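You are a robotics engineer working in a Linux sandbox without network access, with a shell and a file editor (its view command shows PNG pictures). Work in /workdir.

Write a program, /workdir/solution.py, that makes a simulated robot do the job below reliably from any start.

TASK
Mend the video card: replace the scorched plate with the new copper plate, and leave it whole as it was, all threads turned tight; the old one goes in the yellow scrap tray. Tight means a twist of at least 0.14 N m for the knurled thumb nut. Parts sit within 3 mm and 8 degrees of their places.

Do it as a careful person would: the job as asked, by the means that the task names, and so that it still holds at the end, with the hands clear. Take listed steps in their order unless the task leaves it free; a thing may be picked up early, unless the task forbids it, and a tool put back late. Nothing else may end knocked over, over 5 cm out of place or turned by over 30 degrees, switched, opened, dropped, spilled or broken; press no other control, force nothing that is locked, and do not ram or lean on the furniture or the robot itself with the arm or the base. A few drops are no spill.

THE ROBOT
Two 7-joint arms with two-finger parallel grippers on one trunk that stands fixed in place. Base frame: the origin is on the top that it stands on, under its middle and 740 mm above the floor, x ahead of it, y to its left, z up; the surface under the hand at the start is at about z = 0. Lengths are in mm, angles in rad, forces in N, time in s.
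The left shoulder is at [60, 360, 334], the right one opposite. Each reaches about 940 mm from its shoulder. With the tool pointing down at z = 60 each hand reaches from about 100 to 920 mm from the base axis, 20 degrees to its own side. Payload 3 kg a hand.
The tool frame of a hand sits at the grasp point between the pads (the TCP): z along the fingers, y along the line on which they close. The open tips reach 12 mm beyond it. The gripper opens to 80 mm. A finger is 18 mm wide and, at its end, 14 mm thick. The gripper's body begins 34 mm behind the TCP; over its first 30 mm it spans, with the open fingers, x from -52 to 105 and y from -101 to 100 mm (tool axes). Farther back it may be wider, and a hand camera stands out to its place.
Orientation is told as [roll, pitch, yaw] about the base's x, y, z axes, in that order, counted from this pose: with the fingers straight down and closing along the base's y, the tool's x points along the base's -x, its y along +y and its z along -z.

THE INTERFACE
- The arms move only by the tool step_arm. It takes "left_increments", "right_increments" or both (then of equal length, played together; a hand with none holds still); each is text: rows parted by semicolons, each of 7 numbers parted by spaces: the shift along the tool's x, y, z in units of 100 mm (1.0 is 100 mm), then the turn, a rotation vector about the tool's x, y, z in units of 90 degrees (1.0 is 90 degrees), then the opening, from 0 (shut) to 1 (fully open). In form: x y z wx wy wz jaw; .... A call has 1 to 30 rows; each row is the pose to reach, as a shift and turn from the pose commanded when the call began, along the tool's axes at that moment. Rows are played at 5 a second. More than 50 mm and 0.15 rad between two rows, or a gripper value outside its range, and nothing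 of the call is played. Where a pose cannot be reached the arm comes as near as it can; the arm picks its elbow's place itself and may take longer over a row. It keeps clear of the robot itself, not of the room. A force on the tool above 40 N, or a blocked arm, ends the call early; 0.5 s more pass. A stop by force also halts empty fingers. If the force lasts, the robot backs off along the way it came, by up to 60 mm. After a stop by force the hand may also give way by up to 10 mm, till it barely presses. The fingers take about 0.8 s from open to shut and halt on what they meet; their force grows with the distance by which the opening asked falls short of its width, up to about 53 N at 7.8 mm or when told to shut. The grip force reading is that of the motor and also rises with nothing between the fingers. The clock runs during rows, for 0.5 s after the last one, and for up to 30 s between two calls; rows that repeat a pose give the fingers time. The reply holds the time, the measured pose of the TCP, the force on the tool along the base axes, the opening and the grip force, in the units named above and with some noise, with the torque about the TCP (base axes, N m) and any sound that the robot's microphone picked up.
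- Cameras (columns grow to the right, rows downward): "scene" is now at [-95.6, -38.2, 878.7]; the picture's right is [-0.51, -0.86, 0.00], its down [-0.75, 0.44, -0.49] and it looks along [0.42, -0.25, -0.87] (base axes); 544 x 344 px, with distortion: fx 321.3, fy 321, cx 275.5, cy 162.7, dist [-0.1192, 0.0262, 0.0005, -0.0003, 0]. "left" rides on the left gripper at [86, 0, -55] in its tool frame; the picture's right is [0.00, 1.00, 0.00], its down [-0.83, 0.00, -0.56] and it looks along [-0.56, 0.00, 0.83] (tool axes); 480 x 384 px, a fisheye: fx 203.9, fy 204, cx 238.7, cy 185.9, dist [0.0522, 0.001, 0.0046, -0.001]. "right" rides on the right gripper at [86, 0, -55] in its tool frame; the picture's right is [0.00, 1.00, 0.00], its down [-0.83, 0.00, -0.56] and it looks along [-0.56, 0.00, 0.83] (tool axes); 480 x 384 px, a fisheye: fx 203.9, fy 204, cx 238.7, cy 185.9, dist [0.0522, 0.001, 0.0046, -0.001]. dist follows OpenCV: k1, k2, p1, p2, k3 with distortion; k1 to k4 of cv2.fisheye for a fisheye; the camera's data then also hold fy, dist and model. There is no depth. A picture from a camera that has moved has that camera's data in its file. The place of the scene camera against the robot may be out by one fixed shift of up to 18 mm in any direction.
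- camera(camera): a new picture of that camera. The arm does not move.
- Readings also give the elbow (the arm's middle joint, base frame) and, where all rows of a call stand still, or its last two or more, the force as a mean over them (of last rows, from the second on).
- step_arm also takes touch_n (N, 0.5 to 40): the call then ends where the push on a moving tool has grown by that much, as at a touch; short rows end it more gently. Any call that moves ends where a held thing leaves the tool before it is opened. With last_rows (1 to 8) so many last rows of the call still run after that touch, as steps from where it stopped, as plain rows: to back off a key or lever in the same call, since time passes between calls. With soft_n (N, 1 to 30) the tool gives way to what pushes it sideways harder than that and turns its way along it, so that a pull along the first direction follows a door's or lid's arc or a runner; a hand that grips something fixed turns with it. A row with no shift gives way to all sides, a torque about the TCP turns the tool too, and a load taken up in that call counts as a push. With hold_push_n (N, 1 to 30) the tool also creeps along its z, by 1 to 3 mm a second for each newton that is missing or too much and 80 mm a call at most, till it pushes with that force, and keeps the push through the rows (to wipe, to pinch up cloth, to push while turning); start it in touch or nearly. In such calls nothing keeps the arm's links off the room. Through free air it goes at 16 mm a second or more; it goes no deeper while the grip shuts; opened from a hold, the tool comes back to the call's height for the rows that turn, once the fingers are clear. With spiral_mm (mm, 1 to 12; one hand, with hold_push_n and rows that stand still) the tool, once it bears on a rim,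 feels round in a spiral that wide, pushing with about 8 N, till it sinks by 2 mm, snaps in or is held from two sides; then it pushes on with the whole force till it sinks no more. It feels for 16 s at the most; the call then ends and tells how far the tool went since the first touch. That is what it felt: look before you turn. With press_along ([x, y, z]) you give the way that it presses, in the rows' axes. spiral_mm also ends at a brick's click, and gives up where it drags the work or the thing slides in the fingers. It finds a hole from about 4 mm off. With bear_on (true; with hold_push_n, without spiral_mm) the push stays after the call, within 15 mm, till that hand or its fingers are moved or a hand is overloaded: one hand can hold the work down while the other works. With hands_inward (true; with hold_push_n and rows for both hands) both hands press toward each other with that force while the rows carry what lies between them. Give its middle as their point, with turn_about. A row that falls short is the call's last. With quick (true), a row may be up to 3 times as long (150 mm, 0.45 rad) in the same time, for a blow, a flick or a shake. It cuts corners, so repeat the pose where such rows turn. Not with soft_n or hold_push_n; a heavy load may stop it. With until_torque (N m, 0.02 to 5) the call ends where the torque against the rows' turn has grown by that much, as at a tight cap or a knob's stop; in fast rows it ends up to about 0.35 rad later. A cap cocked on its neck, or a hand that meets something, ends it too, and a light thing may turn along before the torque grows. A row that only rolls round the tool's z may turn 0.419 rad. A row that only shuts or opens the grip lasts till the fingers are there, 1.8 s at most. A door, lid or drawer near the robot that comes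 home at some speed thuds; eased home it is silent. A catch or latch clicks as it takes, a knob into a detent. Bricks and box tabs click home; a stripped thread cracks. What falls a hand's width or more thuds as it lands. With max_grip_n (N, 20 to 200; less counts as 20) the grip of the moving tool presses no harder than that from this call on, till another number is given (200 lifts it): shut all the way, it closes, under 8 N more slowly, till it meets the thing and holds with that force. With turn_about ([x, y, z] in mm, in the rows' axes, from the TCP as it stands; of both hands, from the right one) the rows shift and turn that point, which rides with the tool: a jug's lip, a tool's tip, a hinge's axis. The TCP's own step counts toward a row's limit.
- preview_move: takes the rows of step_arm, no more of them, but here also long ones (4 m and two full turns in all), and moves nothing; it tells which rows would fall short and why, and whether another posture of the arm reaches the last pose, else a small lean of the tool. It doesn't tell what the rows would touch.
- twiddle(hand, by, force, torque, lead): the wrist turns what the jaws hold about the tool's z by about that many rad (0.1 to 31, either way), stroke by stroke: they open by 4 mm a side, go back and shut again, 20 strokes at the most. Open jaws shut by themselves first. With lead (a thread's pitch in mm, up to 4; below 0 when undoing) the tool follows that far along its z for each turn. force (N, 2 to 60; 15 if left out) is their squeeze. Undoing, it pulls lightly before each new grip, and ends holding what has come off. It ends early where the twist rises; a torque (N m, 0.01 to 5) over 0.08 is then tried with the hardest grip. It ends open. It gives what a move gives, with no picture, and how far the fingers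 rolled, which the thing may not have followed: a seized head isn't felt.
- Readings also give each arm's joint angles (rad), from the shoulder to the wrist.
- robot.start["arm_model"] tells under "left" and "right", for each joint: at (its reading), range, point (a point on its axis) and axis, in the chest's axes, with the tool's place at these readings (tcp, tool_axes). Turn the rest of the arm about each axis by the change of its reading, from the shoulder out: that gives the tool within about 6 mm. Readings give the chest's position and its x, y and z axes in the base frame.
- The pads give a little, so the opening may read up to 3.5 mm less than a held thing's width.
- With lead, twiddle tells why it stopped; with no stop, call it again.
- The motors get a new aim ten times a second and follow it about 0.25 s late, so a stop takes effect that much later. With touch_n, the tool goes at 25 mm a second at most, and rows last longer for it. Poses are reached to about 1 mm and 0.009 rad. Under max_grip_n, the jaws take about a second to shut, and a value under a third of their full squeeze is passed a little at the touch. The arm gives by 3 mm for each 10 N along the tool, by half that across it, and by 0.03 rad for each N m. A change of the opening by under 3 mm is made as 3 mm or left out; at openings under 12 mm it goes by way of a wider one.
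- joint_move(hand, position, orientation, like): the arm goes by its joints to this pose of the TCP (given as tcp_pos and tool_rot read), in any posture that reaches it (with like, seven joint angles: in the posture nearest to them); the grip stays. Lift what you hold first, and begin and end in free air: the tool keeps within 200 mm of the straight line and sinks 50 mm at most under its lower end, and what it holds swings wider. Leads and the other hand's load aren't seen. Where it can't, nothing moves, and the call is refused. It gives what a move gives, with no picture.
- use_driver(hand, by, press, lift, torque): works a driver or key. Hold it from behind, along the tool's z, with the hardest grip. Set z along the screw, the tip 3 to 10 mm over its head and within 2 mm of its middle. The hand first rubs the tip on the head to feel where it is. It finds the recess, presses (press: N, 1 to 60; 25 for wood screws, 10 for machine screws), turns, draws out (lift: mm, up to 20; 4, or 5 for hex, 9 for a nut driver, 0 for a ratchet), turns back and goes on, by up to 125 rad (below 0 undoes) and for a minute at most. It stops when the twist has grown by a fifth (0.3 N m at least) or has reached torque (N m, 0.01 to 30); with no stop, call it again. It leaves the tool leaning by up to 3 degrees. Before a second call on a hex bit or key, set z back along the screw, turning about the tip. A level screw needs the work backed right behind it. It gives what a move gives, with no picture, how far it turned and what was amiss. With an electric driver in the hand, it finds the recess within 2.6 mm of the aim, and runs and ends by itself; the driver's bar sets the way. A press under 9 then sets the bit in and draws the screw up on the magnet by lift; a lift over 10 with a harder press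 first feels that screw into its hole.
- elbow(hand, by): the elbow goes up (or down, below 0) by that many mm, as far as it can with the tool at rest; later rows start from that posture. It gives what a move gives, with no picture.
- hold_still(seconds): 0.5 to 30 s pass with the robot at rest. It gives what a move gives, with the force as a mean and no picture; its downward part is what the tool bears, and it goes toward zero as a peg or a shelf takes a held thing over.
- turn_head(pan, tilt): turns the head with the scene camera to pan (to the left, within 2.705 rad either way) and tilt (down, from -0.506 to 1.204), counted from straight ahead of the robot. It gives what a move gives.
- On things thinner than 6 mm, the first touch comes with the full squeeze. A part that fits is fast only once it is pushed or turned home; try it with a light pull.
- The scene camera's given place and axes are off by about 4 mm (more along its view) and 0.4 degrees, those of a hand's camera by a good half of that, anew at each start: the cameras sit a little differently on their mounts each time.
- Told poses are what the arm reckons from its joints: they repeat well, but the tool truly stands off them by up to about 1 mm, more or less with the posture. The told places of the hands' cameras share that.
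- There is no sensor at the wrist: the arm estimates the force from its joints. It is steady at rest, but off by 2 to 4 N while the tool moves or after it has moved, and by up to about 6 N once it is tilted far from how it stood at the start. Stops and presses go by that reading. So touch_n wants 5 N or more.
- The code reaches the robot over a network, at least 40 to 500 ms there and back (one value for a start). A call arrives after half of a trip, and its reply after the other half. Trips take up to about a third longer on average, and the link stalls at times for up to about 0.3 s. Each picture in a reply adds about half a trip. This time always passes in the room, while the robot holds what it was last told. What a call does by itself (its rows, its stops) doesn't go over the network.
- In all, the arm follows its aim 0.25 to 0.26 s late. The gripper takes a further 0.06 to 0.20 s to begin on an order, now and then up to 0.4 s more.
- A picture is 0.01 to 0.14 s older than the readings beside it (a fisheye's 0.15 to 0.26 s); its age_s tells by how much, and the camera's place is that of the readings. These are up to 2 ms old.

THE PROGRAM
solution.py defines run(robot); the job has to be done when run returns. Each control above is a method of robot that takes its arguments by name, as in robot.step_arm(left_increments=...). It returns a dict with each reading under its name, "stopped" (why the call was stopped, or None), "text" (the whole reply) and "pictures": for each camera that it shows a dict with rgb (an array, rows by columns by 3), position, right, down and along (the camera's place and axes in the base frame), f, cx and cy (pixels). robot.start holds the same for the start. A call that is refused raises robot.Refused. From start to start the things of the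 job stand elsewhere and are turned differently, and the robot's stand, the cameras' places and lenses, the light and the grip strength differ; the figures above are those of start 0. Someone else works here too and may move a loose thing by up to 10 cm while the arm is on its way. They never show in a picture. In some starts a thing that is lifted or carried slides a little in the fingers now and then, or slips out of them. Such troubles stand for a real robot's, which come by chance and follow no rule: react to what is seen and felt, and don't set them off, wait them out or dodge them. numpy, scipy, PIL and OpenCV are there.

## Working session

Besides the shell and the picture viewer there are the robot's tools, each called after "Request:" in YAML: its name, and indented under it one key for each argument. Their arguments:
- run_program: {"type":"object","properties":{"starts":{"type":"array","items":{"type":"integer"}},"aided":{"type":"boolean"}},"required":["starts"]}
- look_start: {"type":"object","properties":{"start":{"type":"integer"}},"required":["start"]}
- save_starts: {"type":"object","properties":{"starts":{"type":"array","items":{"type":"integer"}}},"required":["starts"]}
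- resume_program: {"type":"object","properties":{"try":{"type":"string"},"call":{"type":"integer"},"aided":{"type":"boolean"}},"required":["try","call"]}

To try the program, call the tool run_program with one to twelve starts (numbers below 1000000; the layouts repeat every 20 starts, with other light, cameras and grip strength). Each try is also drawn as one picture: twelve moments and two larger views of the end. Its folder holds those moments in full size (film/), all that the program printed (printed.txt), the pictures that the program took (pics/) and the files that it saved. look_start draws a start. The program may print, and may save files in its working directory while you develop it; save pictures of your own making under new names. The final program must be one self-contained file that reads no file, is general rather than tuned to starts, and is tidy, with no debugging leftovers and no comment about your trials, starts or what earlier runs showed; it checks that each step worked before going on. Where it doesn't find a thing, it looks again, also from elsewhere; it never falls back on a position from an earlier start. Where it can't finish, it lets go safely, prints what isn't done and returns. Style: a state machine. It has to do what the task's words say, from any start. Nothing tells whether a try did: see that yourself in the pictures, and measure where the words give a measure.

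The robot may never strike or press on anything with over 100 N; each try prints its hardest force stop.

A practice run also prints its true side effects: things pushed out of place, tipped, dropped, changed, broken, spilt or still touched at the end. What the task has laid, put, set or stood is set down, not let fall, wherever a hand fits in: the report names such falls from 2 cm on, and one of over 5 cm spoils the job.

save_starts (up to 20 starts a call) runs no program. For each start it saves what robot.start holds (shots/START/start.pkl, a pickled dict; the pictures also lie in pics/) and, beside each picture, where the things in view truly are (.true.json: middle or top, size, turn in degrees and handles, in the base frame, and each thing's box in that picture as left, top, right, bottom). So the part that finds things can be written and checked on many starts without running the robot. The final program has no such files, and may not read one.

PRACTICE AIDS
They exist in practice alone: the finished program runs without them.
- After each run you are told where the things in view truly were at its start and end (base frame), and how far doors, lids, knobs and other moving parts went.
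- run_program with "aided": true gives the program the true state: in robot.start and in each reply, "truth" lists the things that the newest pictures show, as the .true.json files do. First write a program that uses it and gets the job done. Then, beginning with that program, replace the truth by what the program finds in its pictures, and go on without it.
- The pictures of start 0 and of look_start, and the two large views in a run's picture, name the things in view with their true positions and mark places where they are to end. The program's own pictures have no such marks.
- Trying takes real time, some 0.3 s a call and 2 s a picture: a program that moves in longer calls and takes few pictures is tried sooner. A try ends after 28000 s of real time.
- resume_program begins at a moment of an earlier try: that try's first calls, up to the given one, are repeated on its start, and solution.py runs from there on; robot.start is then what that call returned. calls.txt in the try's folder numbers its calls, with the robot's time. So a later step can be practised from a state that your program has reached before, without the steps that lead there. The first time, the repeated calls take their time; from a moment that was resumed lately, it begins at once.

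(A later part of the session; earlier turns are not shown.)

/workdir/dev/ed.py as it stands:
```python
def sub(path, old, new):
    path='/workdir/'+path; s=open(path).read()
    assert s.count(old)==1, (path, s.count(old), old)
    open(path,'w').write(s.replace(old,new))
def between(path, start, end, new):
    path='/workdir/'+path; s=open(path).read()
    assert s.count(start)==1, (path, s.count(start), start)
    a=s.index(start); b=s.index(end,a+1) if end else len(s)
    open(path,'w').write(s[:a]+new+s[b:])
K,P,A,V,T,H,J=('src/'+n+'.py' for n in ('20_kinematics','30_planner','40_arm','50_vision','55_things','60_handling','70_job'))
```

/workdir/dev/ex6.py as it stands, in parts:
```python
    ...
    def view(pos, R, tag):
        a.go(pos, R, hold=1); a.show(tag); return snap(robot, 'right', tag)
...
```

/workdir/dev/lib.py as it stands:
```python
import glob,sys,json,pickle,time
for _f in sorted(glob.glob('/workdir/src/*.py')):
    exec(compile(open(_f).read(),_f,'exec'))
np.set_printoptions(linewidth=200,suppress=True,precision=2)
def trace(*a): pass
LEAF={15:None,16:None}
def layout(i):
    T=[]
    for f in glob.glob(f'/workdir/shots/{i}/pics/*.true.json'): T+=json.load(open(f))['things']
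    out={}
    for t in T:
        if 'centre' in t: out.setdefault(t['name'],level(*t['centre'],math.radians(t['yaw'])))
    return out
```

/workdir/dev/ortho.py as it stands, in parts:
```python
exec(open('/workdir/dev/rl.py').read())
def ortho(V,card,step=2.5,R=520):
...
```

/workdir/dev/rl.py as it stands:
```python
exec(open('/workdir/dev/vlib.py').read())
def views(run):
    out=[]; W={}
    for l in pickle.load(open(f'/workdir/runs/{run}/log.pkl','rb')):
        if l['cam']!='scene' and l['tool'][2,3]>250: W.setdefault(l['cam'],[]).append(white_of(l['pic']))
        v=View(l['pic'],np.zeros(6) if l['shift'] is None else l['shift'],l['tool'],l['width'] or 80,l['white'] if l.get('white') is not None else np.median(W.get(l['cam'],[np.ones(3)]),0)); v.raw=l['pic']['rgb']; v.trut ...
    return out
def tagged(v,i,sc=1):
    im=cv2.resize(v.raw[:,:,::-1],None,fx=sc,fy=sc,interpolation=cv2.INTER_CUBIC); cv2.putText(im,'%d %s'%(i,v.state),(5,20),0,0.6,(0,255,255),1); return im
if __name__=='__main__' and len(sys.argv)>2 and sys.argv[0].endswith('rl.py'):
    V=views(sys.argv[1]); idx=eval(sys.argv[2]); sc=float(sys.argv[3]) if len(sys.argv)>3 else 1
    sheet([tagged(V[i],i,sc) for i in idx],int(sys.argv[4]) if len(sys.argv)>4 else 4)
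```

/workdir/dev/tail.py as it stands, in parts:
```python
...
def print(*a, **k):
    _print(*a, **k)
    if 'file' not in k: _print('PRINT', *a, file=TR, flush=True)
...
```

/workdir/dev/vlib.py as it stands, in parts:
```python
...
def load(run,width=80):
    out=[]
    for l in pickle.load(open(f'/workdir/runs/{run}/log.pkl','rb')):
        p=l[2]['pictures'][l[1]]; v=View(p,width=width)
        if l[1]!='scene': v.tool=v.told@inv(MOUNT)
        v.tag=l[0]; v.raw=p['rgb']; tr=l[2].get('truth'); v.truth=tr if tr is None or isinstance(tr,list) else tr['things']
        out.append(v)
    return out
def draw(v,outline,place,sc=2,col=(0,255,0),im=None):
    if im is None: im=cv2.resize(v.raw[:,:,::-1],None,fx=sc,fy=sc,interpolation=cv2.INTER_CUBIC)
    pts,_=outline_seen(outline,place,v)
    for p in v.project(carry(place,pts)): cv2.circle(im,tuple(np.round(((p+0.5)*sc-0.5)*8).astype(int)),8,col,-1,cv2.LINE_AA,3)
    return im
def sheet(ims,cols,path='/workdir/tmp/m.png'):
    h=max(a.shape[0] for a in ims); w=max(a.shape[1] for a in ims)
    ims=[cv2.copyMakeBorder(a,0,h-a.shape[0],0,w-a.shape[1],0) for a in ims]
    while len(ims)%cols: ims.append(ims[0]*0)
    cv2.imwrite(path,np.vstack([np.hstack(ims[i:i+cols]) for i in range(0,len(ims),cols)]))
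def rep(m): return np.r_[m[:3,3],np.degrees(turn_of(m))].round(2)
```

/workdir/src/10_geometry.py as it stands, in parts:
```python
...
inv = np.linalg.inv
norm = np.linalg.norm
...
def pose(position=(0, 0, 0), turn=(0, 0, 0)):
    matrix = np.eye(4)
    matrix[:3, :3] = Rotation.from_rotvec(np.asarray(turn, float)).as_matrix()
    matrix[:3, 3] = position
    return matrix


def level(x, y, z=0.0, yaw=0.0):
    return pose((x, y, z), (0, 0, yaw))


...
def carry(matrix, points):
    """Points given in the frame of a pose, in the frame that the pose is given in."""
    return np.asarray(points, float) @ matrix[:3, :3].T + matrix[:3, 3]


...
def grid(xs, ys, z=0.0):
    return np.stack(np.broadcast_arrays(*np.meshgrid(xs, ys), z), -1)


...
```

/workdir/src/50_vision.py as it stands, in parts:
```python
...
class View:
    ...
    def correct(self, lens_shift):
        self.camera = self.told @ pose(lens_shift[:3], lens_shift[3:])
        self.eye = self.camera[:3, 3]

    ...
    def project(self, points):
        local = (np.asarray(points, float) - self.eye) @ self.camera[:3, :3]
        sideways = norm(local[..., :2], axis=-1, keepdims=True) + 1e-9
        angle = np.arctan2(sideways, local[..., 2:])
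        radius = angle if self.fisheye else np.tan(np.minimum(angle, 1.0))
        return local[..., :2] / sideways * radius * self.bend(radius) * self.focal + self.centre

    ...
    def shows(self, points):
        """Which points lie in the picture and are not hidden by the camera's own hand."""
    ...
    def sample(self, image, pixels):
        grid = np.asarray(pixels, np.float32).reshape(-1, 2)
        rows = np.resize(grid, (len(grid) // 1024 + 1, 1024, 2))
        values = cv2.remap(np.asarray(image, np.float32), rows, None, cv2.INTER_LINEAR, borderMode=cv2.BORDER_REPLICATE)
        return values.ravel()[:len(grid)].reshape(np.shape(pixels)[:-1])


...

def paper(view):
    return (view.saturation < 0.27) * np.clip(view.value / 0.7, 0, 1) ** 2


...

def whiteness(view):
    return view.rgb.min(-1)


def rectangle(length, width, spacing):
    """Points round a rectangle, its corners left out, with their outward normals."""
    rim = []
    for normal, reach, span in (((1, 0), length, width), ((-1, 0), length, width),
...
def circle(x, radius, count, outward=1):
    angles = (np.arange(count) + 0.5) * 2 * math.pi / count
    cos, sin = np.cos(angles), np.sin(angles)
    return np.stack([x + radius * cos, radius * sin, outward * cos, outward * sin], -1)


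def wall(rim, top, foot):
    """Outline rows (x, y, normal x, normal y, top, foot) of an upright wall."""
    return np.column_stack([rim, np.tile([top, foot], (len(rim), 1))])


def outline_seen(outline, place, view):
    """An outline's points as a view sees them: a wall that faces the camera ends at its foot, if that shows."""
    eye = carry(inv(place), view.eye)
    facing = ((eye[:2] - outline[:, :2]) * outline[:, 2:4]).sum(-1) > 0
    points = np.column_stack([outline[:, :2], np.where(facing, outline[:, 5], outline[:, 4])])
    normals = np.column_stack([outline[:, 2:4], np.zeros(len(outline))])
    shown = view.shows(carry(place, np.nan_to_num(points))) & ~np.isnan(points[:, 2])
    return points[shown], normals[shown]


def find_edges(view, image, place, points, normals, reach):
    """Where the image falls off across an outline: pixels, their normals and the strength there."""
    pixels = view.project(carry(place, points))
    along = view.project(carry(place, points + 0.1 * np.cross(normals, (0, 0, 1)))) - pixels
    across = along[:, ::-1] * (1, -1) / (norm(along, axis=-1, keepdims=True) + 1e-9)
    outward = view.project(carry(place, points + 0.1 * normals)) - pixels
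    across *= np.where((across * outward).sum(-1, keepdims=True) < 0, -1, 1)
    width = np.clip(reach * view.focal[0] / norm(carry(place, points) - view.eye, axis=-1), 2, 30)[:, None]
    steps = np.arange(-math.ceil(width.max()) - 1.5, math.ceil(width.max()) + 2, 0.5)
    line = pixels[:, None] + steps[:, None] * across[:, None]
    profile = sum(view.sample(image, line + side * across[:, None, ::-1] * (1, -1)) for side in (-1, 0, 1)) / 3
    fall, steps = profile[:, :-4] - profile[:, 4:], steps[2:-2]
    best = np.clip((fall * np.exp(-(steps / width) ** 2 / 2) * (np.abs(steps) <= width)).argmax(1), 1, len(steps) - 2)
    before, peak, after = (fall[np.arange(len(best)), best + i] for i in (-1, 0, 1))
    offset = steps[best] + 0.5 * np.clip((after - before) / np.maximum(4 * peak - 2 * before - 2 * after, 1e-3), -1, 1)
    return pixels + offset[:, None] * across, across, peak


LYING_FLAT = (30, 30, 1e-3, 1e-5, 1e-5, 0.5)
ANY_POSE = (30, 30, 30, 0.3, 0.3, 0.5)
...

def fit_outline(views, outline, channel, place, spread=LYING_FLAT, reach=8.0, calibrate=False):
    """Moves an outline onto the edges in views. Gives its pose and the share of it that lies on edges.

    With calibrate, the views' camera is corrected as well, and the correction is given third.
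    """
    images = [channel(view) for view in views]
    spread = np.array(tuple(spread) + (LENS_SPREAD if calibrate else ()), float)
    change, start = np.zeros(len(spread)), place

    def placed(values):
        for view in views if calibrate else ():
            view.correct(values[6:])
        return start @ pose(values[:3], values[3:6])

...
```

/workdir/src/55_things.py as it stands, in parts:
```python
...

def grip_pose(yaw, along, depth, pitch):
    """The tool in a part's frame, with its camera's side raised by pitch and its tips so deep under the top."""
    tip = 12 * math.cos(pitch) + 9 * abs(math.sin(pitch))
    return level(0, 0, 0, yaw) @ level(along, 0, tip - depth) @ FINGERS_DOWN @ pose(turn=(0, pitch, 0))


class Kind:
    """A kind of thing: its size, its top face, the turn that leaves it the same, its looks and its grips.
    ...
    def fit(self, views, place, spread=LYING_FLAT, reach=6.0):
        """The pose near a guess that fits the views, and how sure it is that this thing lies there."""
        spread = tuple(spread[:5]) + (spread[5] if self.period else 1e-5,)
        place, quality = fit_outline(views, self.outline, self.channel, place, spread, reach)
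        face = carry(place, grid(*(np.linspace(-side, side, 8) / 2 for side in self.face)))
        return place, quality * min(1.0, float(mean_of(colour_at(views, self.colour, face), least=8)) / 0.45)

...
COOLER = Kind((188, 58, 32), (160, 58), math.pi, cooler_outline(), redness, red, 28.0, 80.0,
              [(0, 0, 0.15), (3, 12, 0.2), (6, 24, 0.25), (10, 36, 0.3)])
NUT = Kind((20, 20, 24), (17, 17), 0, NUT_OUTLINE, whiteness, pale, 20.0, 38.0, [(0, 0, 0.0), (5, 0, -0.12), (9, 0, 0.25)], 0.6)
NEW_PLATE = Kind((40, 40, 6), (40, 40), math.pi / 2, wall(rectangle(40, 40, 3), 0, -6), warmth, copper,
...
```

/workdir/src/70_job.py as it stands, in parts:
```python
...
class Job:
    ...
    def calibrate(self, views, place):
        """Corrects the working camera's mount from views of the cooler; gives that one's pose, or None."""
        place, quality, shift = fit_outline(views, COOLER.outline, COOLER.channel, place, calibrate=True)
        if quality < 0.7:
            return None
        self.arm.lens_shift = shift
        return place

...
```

View /workdir/tmp/m.png

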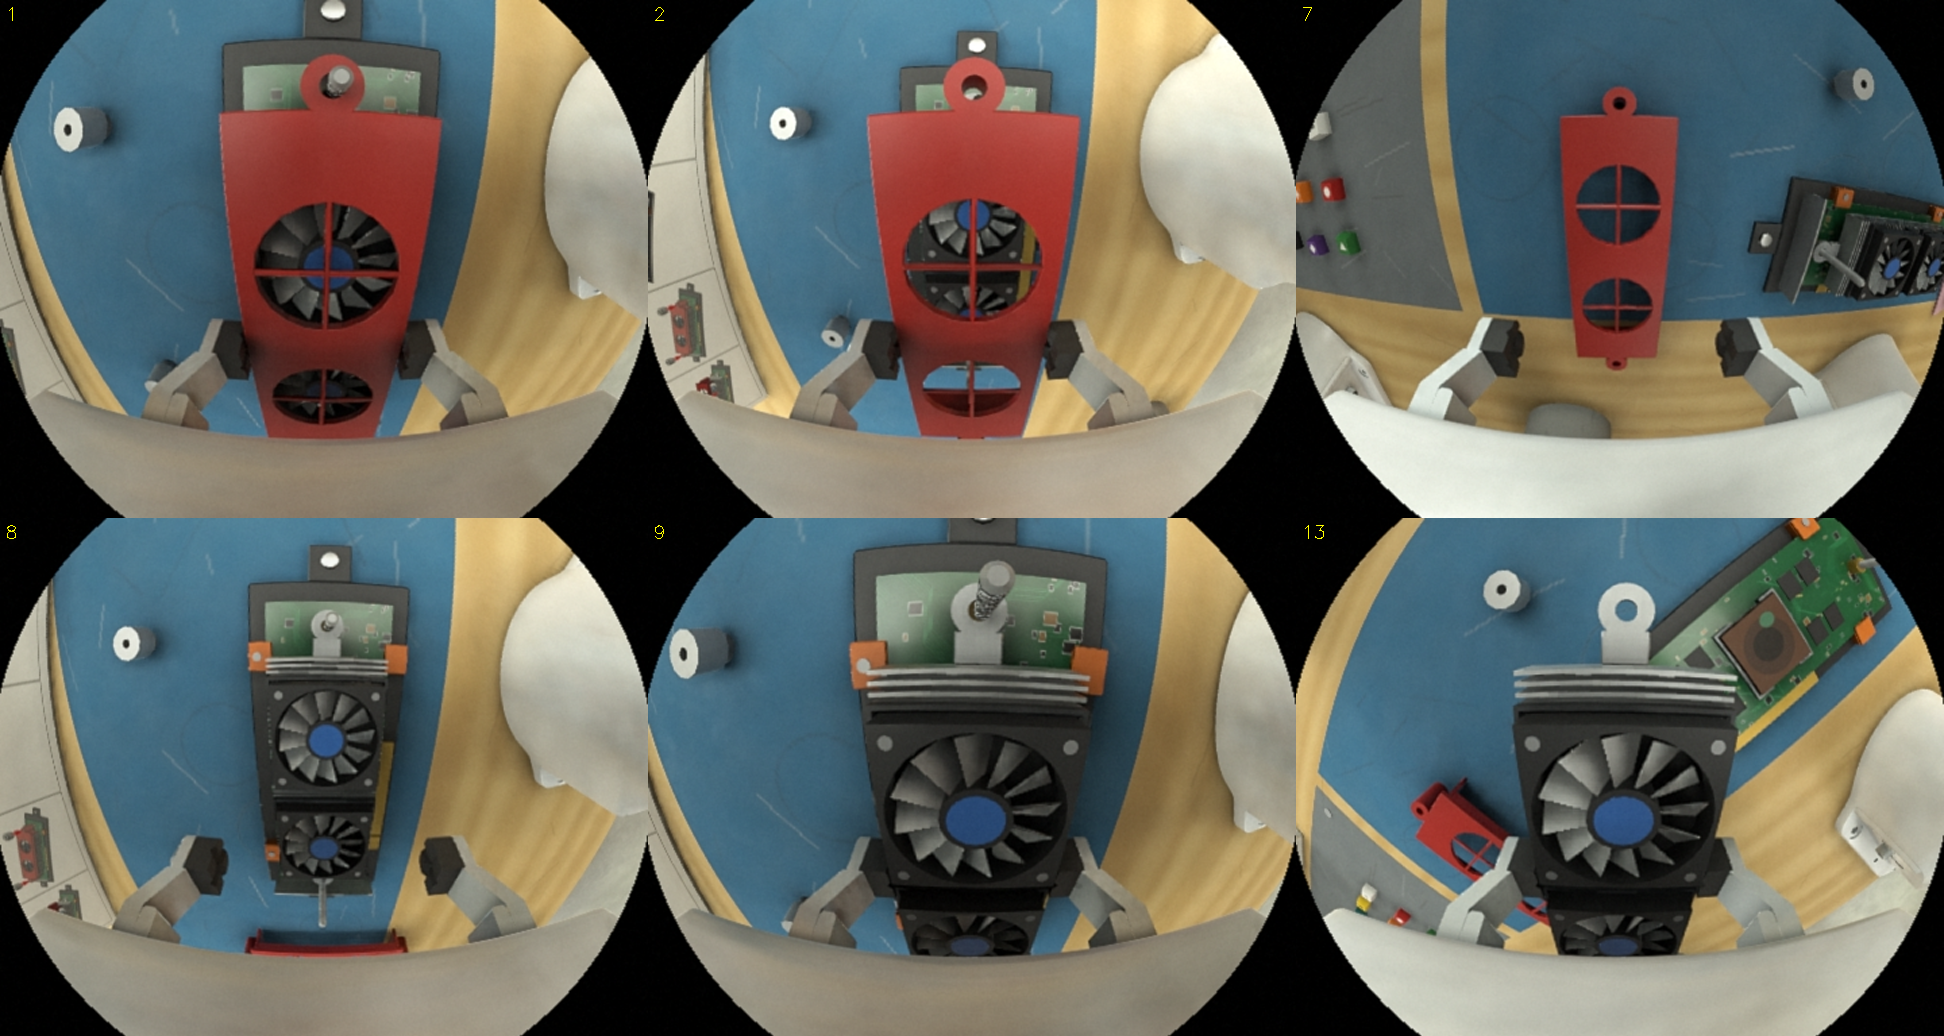

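```bash
cd /workdir && cat > dev/t20.py <<'E'
exec(open('/workdir/dev/rl.py').read())
shift=[l for l in pickle.load(open('/workdir/runs/018_start0/log.pkl','rb')) if l['cam']=='right'][-1]['shift']
V=views('021_start0')
ims=[]
def rect(v,place,z,sc=7,U=(-20,102),W=36):
    us=np.arange(U[0],U[1],1/sc); vs=np.arange(W,-W,-1/sc)
    pts=carry(place,grid(us,vs,z))
    im=np.stack([v.sample(v.raw[...,c],v.project(pts)) for c in (2,1,0)],-1); im=(255*(im/255)**0.7).astype(np.uint8).copy()
    for u in range(U[0],U[1],10): cv2.line(im,((u-U[0])*sc,0),((u-U[0])*sc,12),(0,255,255),1); cv2.putText(im,str(u),((u-U[0])*sc+2,24),0,0.4,(0,255,255),1)
    for w in range(-30,31,10): cv2.line(im,(0,(W-w)*sc),(12,(W-w)*sc),(0,255,255),1)
    cv2.putText(im,'z%d'%z,(20,60),0,0.7,(0,255,0),2)
    return im
for i,zs in ((13,(23,36,48)),(8,(23,36,48))):
    v=V[i]; v.correct(shift); t=[t for t in v.truth if 'sink' in t['name']][0]
    place=level(*t['centre'],math.radians(t['yaw']))@level(0,0,-30)
    for z in zs: ims.append(rect(v,place,z))
sheet([ims[i] for i in (0,3,1,4,2,5)],2)
E
python3 dev/t20.py
```

```text
(no output)
```

View /workdir/tmp/m.png

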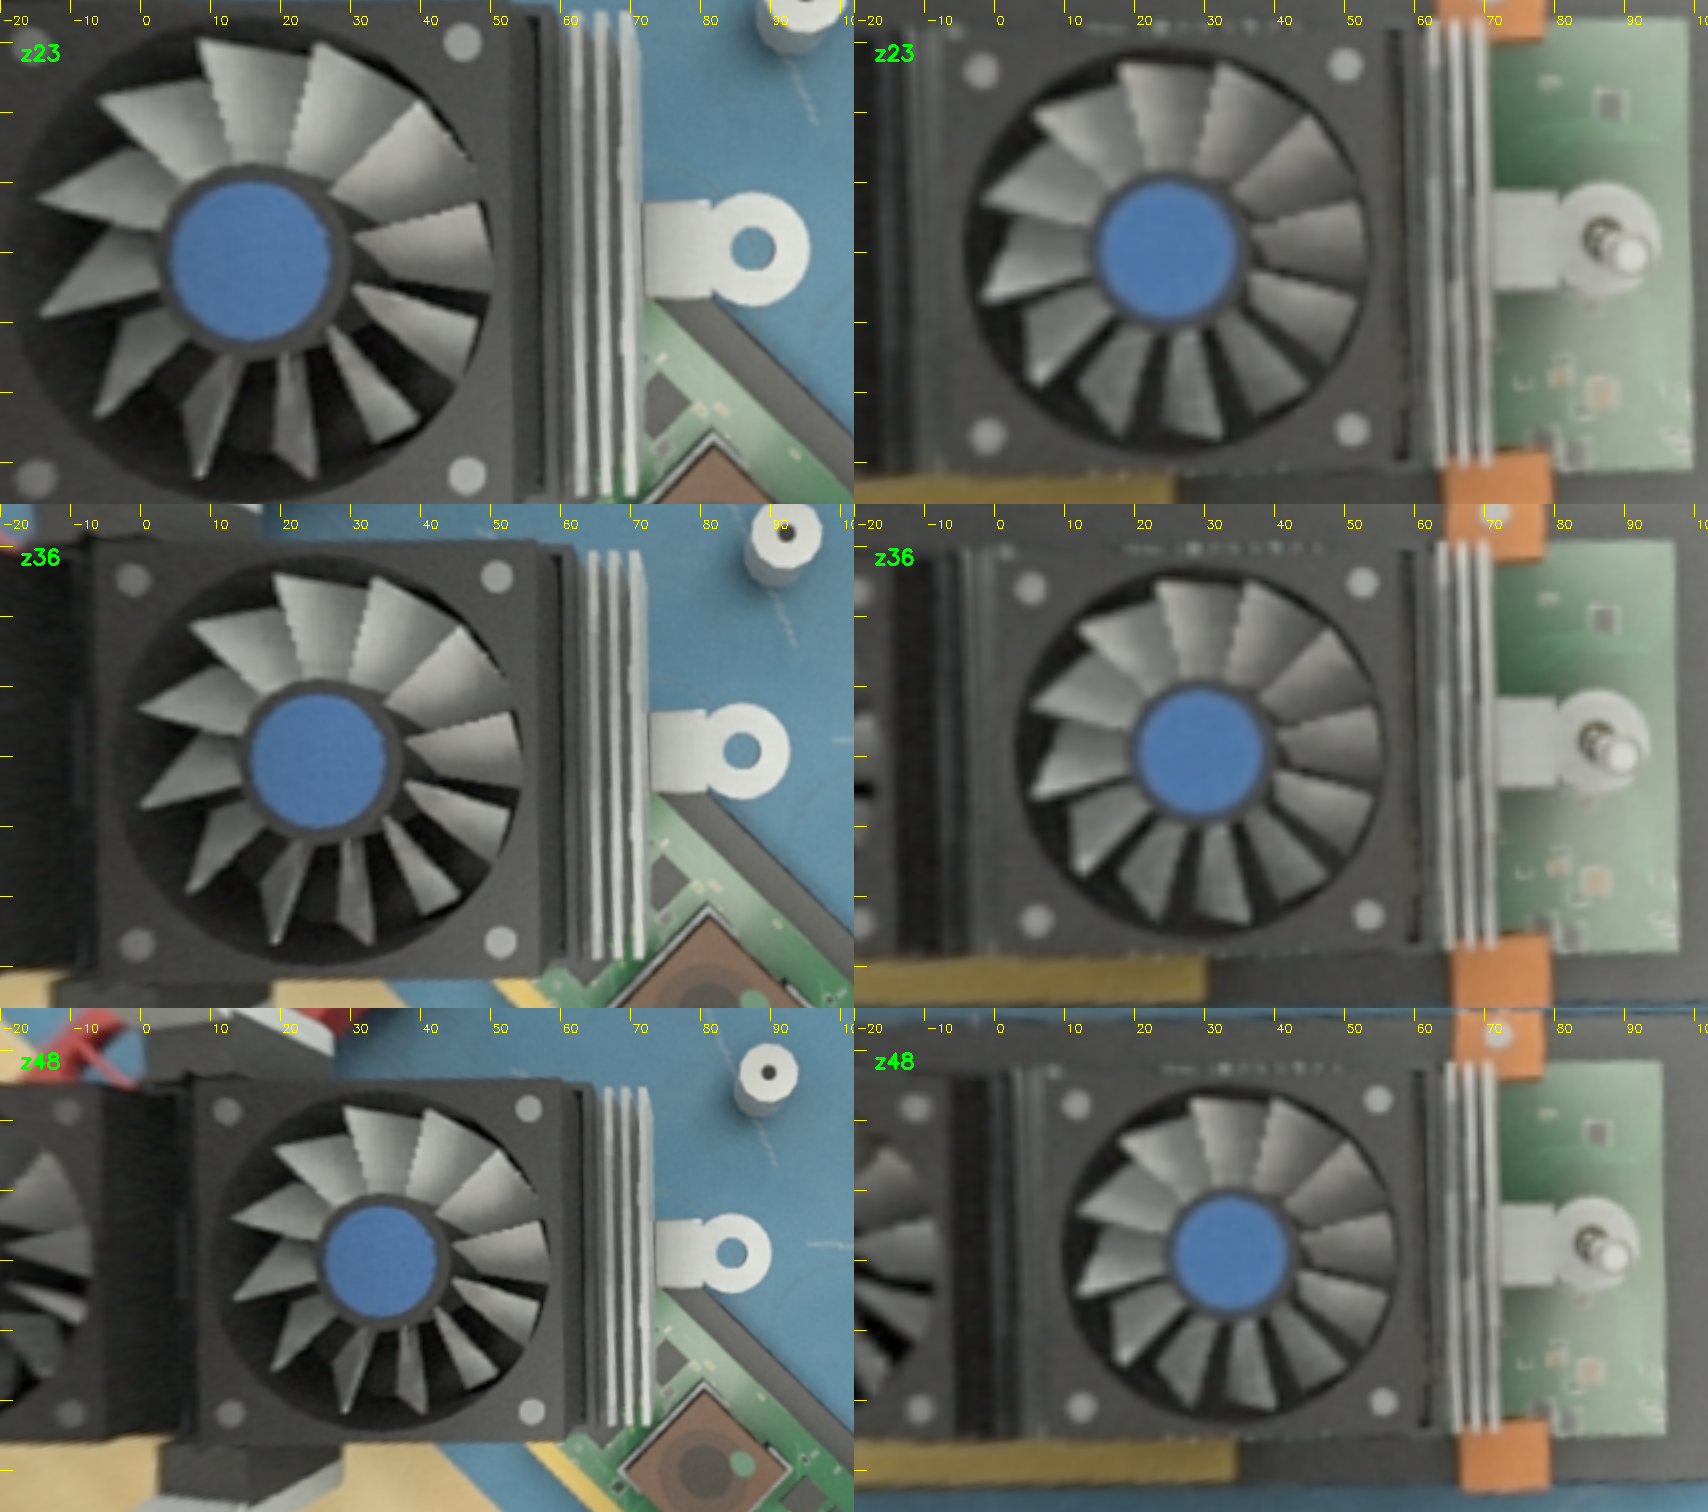

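```bash
cd /workdir && cp -r src src_stack_backup && python3 - <<'E'
exec(open('/workdir/dev/ed.py').read())
sub(V,'''        values = cv2.remap(np.asarray(image, np.float32), rows, None, cv2.INTER_LINEAR, borderMode=cv2.BORDER_REPLICATE)
        return values.ravel()[:len(grid)].reshape(np.shape(pixels)[:-1])
''','''        values = cv2.remap(np.asarray(image, np.float32), rows, None, cv2.INTER_LINEAR, borderMode=cv2.BORDER_REPLICATE)
        return values.reshape(-1, *image.shape[2:])[:len(grid)].reshape(np.shape(pixels)[:-1] + image.shape[2:])
''')
sub(V,'''def whiteness(view):
    return view.rgb.min(-1)
''','''def whiteness(view):
    return view.rgb.min(-1)


def any_colour(view):
    return view.rgb
''')
sub(V,'''def paper(view):''','''def grey(view):
    return (view.saturation < 0.24) | (view.value < 0.35)


def paper(view):''')
between(V,'def outline_seen(','def find_edges(','''def outline_seen(kind, place, view):
    """A thing's outline as a view sees it: a wall that faces the camera ends at its foot, and its top hides what's behind."""
    eye, outline = carry(inv(place), view.eye), kind.outline
    facing = ((eye[:2] - outline[:, :2]) * outline[:, 2:4]).sum(-1) > 0
    points = np.column_stack([outline[:, :2], np.where(facing, outline[:, 5], outline[:, 4])])
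    normals = np.column_stack([outline[:, 2:4], np.zeros(len(outline))])
    at_top = points + (eye - points) * (points[:, 2:] / (points[:, 2:] - eye[2]))
    hidden = (points[:, 2] < 0) & (np.abs(at_top[:, :2]) < np.array(kind.face) / 2).all(-1)
    shown = view.shows(carry(place, np.nan_to_num(points))) & ~np.isnan(points[:, 2]) & ~hidden
    return points[shown], normals[shown]


''')
sub(V,'''    """Where the image falls off across an outline: pixels, their normals and the strength there."""''',
'''    """Where a grey image falls off across an outline, or a coloured one changes: pixels, normals and strengths."""''')
sub(V,'''    fall, steps = profile[:, :-4] - profile[:, 4:], steps[2:-2]
''','''    fall, steps = profile[:, :-4] - profile[:, 4:], steps[2:-2]
    if fall.ndim == 3:
        fall = norm(fall, axis=-1) / 2
''')
sub(V,'def fit_outline(views, outline, channel, place,','def fit_outline(views, kind, place,')
sub(V,'"""Moves an outline onto the edges in views. Gives its pose and the share of it that lies on edges.','"""Moves a thing\'s outline onto the edges in views. Gives its pose and the share of it that lies on edges.')
sub(V,'images = [channel(view) for view in views]','images = [kind.channel(view) for view in views]')
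sub(V,'''outline_seen(outline, place, view)
            if len(points) >= 0.2 * len(outline):''','''outline_seen(kind, place, view)
            if len(points) >= 0.2 * len(kind.outline):''')
sub(T,'fit_outline(views, self.outline, self.channel, place, spread, reach)','fit_outline(views, self, place, spread, reach)')
sub(J,'fit_outline(views, COOLER.outline, COOLER.channel, place, calibrate=True)','fit_outline(views, COOLER, place, calibrate=True)')
sub(T,'''def grip_pose(''','''def sink_outline():
    """Its two eyes and their necks, the fins next to the fans, its sides, and the fans' hubs and screws."""
    ring, neck, block = circle(86, 8, 24), rectangle(158, 13.6, 2), rectangle(125.8, 58, 4)
    fin = block[block[:, 2] > 0] * (1, 1, -1, 1)
    screws = [circle(33 + x, 1.9, 4) + (0, y, 0, 0) for x in (-21.6, 21.6) for y in (-21.6, 21.6)]
    eye = np.vstack([ring[ring[:, 0] > 82], circle(86, 3.1, 12, -1), neck[(neck[:, 0] > 73) & (neck[:, 2] == 0)]])
    end = np.vstack([wall(eye, -25, -25), wall(fin, -12, -12), wall(np.vstack([circle(33, 8.1, 12), *screws]), 0, 0)])
    return np.vstack([end, end * (-1, 1, -1, 1, 1, 1), wall(block[block[:, 2] == 0][::3], -8, -28)])


def grip_pose(''')
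sub(T,'''NUT = Kind(''','''SINK = Kind((188, 58, 28), (118, 52), math.pi, sink_outline(), any_colour, grey, 24.0, 80.0,
            [(0, 0, 0.15), (3, 12, 0.2), (6, 24, 0.25), (10, 36, 0.3)])
NUT = Kind(''')
sub('dev/vlib.py','def draw(v,outline,place','def draw(v,kind,place'); sub('dev/vlib.py','outline_seen(outline,place,v)','outline_seen(kind,place,v)')
E
cat > dev/t21.py <<'E'
exec(open('/workdir/dev/rl.py').read())
shift=[l for l in pickle.load(open('/workdir/runs/018_start0/log.pkl','rb')) if l['cam']=='right'][-1]['shift']
V=views('021_start0'); rng=np.random.default_rng(0); ims=[]
for i in range(8,17):
    v=V[i]; v.correct(shift); t=[t for t in v.truth if 'sink' in t['name']][0]
    place=level(*t['centre'],math.radians(t['yaw']))@level(0,0,18)
    for spread,sd in ((LYING_FLAT,(2,2,0,0,0,0.02)),(ANY_POSE,(2,2,3,0.02,0.02,0.02))):
        out=[]
        for k in range(4):
            d=rng.normal(0,sd); p,q=SINK.fit([v],place@pose(d[:3],d[3:]),spread,6); out.append(np.r_[rep(inv(place)@p),q])
        print(i,np.median(out,0),'range',np.ptp(out,0))
    if i in (8,9,13): ims.append(draw(v,SINK,p,1.5))
sheet(ims,3)
E
python3 dev/t21.py
```

```text
8 [0.66 0.42 0.   0.   0.   1.04 0.87] range [0.   0.01 0.   0.   0.   0.   0.  ]
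8 [ 0.7   0.46  0.18 -0.17 -0.08  1.06  0.86] range [0.   0.01 0.   0.02 0.   0.   0.01]
9 [2.55 1.41 0.   0.   0.   0.55 0.47] range [3.19 3.7  0.   0.   0.   5.94 0.45]
9 [ 1.83  1.4   3.75 -1.58  1.67  0.7   0.67] range [4.1  0.93 6.16 2.28 3.17 0.45 0.42]
10 [1.14 1.54 0.   0.   0.   0.58 0.9 ] range [3.63 0.24 0.   0.   0.   0.07 0.47]
10 [ 0.94  1.5  -0.2   0.53 -0.48  0.43  0.88] range [2.17 1.7  6.93 8.75 5.56 2.04 0.58]
11 [ 0.81  2.65  0.    0.    0.   -2.2   0.58] range [0.48 3.7  0.   0.   0.   6.52 0.52]
11 [ 3.02  1.04  2.94 -0.05  2.99  0.52  0.83] range [5.21 1.36 8.8  3.03 7.96 0.25 0.45]
12 [1.38 0.18 0.   0.   0.   0.44 0.97] range [0.9  3.03 0.   0.   0.   5.38 0.69]
12 [ 1.4   0.21  0.21  0.04 -0.1   0.41  0.99] range [1.08 3.76 1.69 0.43 0.24 6.66 0.57]
13 [ 1.43 -0.39  0.    0.    0.    1.94  0.62] range [1.78 1.62 0.   0.   0.   3.61 0.69]
13 [ 1.36 -0.38  0.01  0.34 -0.28  0.52  0.7 ] range [ 6.59  0.34 11.87  7.85  4.74  2.26  0.59]
14 [0.91 0.68 0.   0.   0.   0.95 0.72] range [0.   0.02 0.   0.   0.   0.01 0.01]
14 [ 4.24  0.27  6.3  -3.44  2.5   1.29  0.57] range [ 5.21  3.84  8.76 10.33  7.99  1.33  0.58]
15 [ 0.87 -0.11  0.    0.    0.    0.62  0.92] range [2.92 0.18 0.   0.   0.   0.04 0.46]
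15 [ 0.87 -0.01  0.29 -0.06 -0.15  0.57  0.98] range [2.87 1.04 6.73 3.32 5.11 0.49 0.29]
16 [1.11 1.31 0.   0.   0.   0.76 0.96] range [3.   1.58 0.   0.   0.   0.15 0.58]
16 [ 2.09  1.39  3.29 -3.73  3.52  0.82  0.41] range [ 2.86  2.41 10.61 10.12  8.88  3.9   0.65]
```

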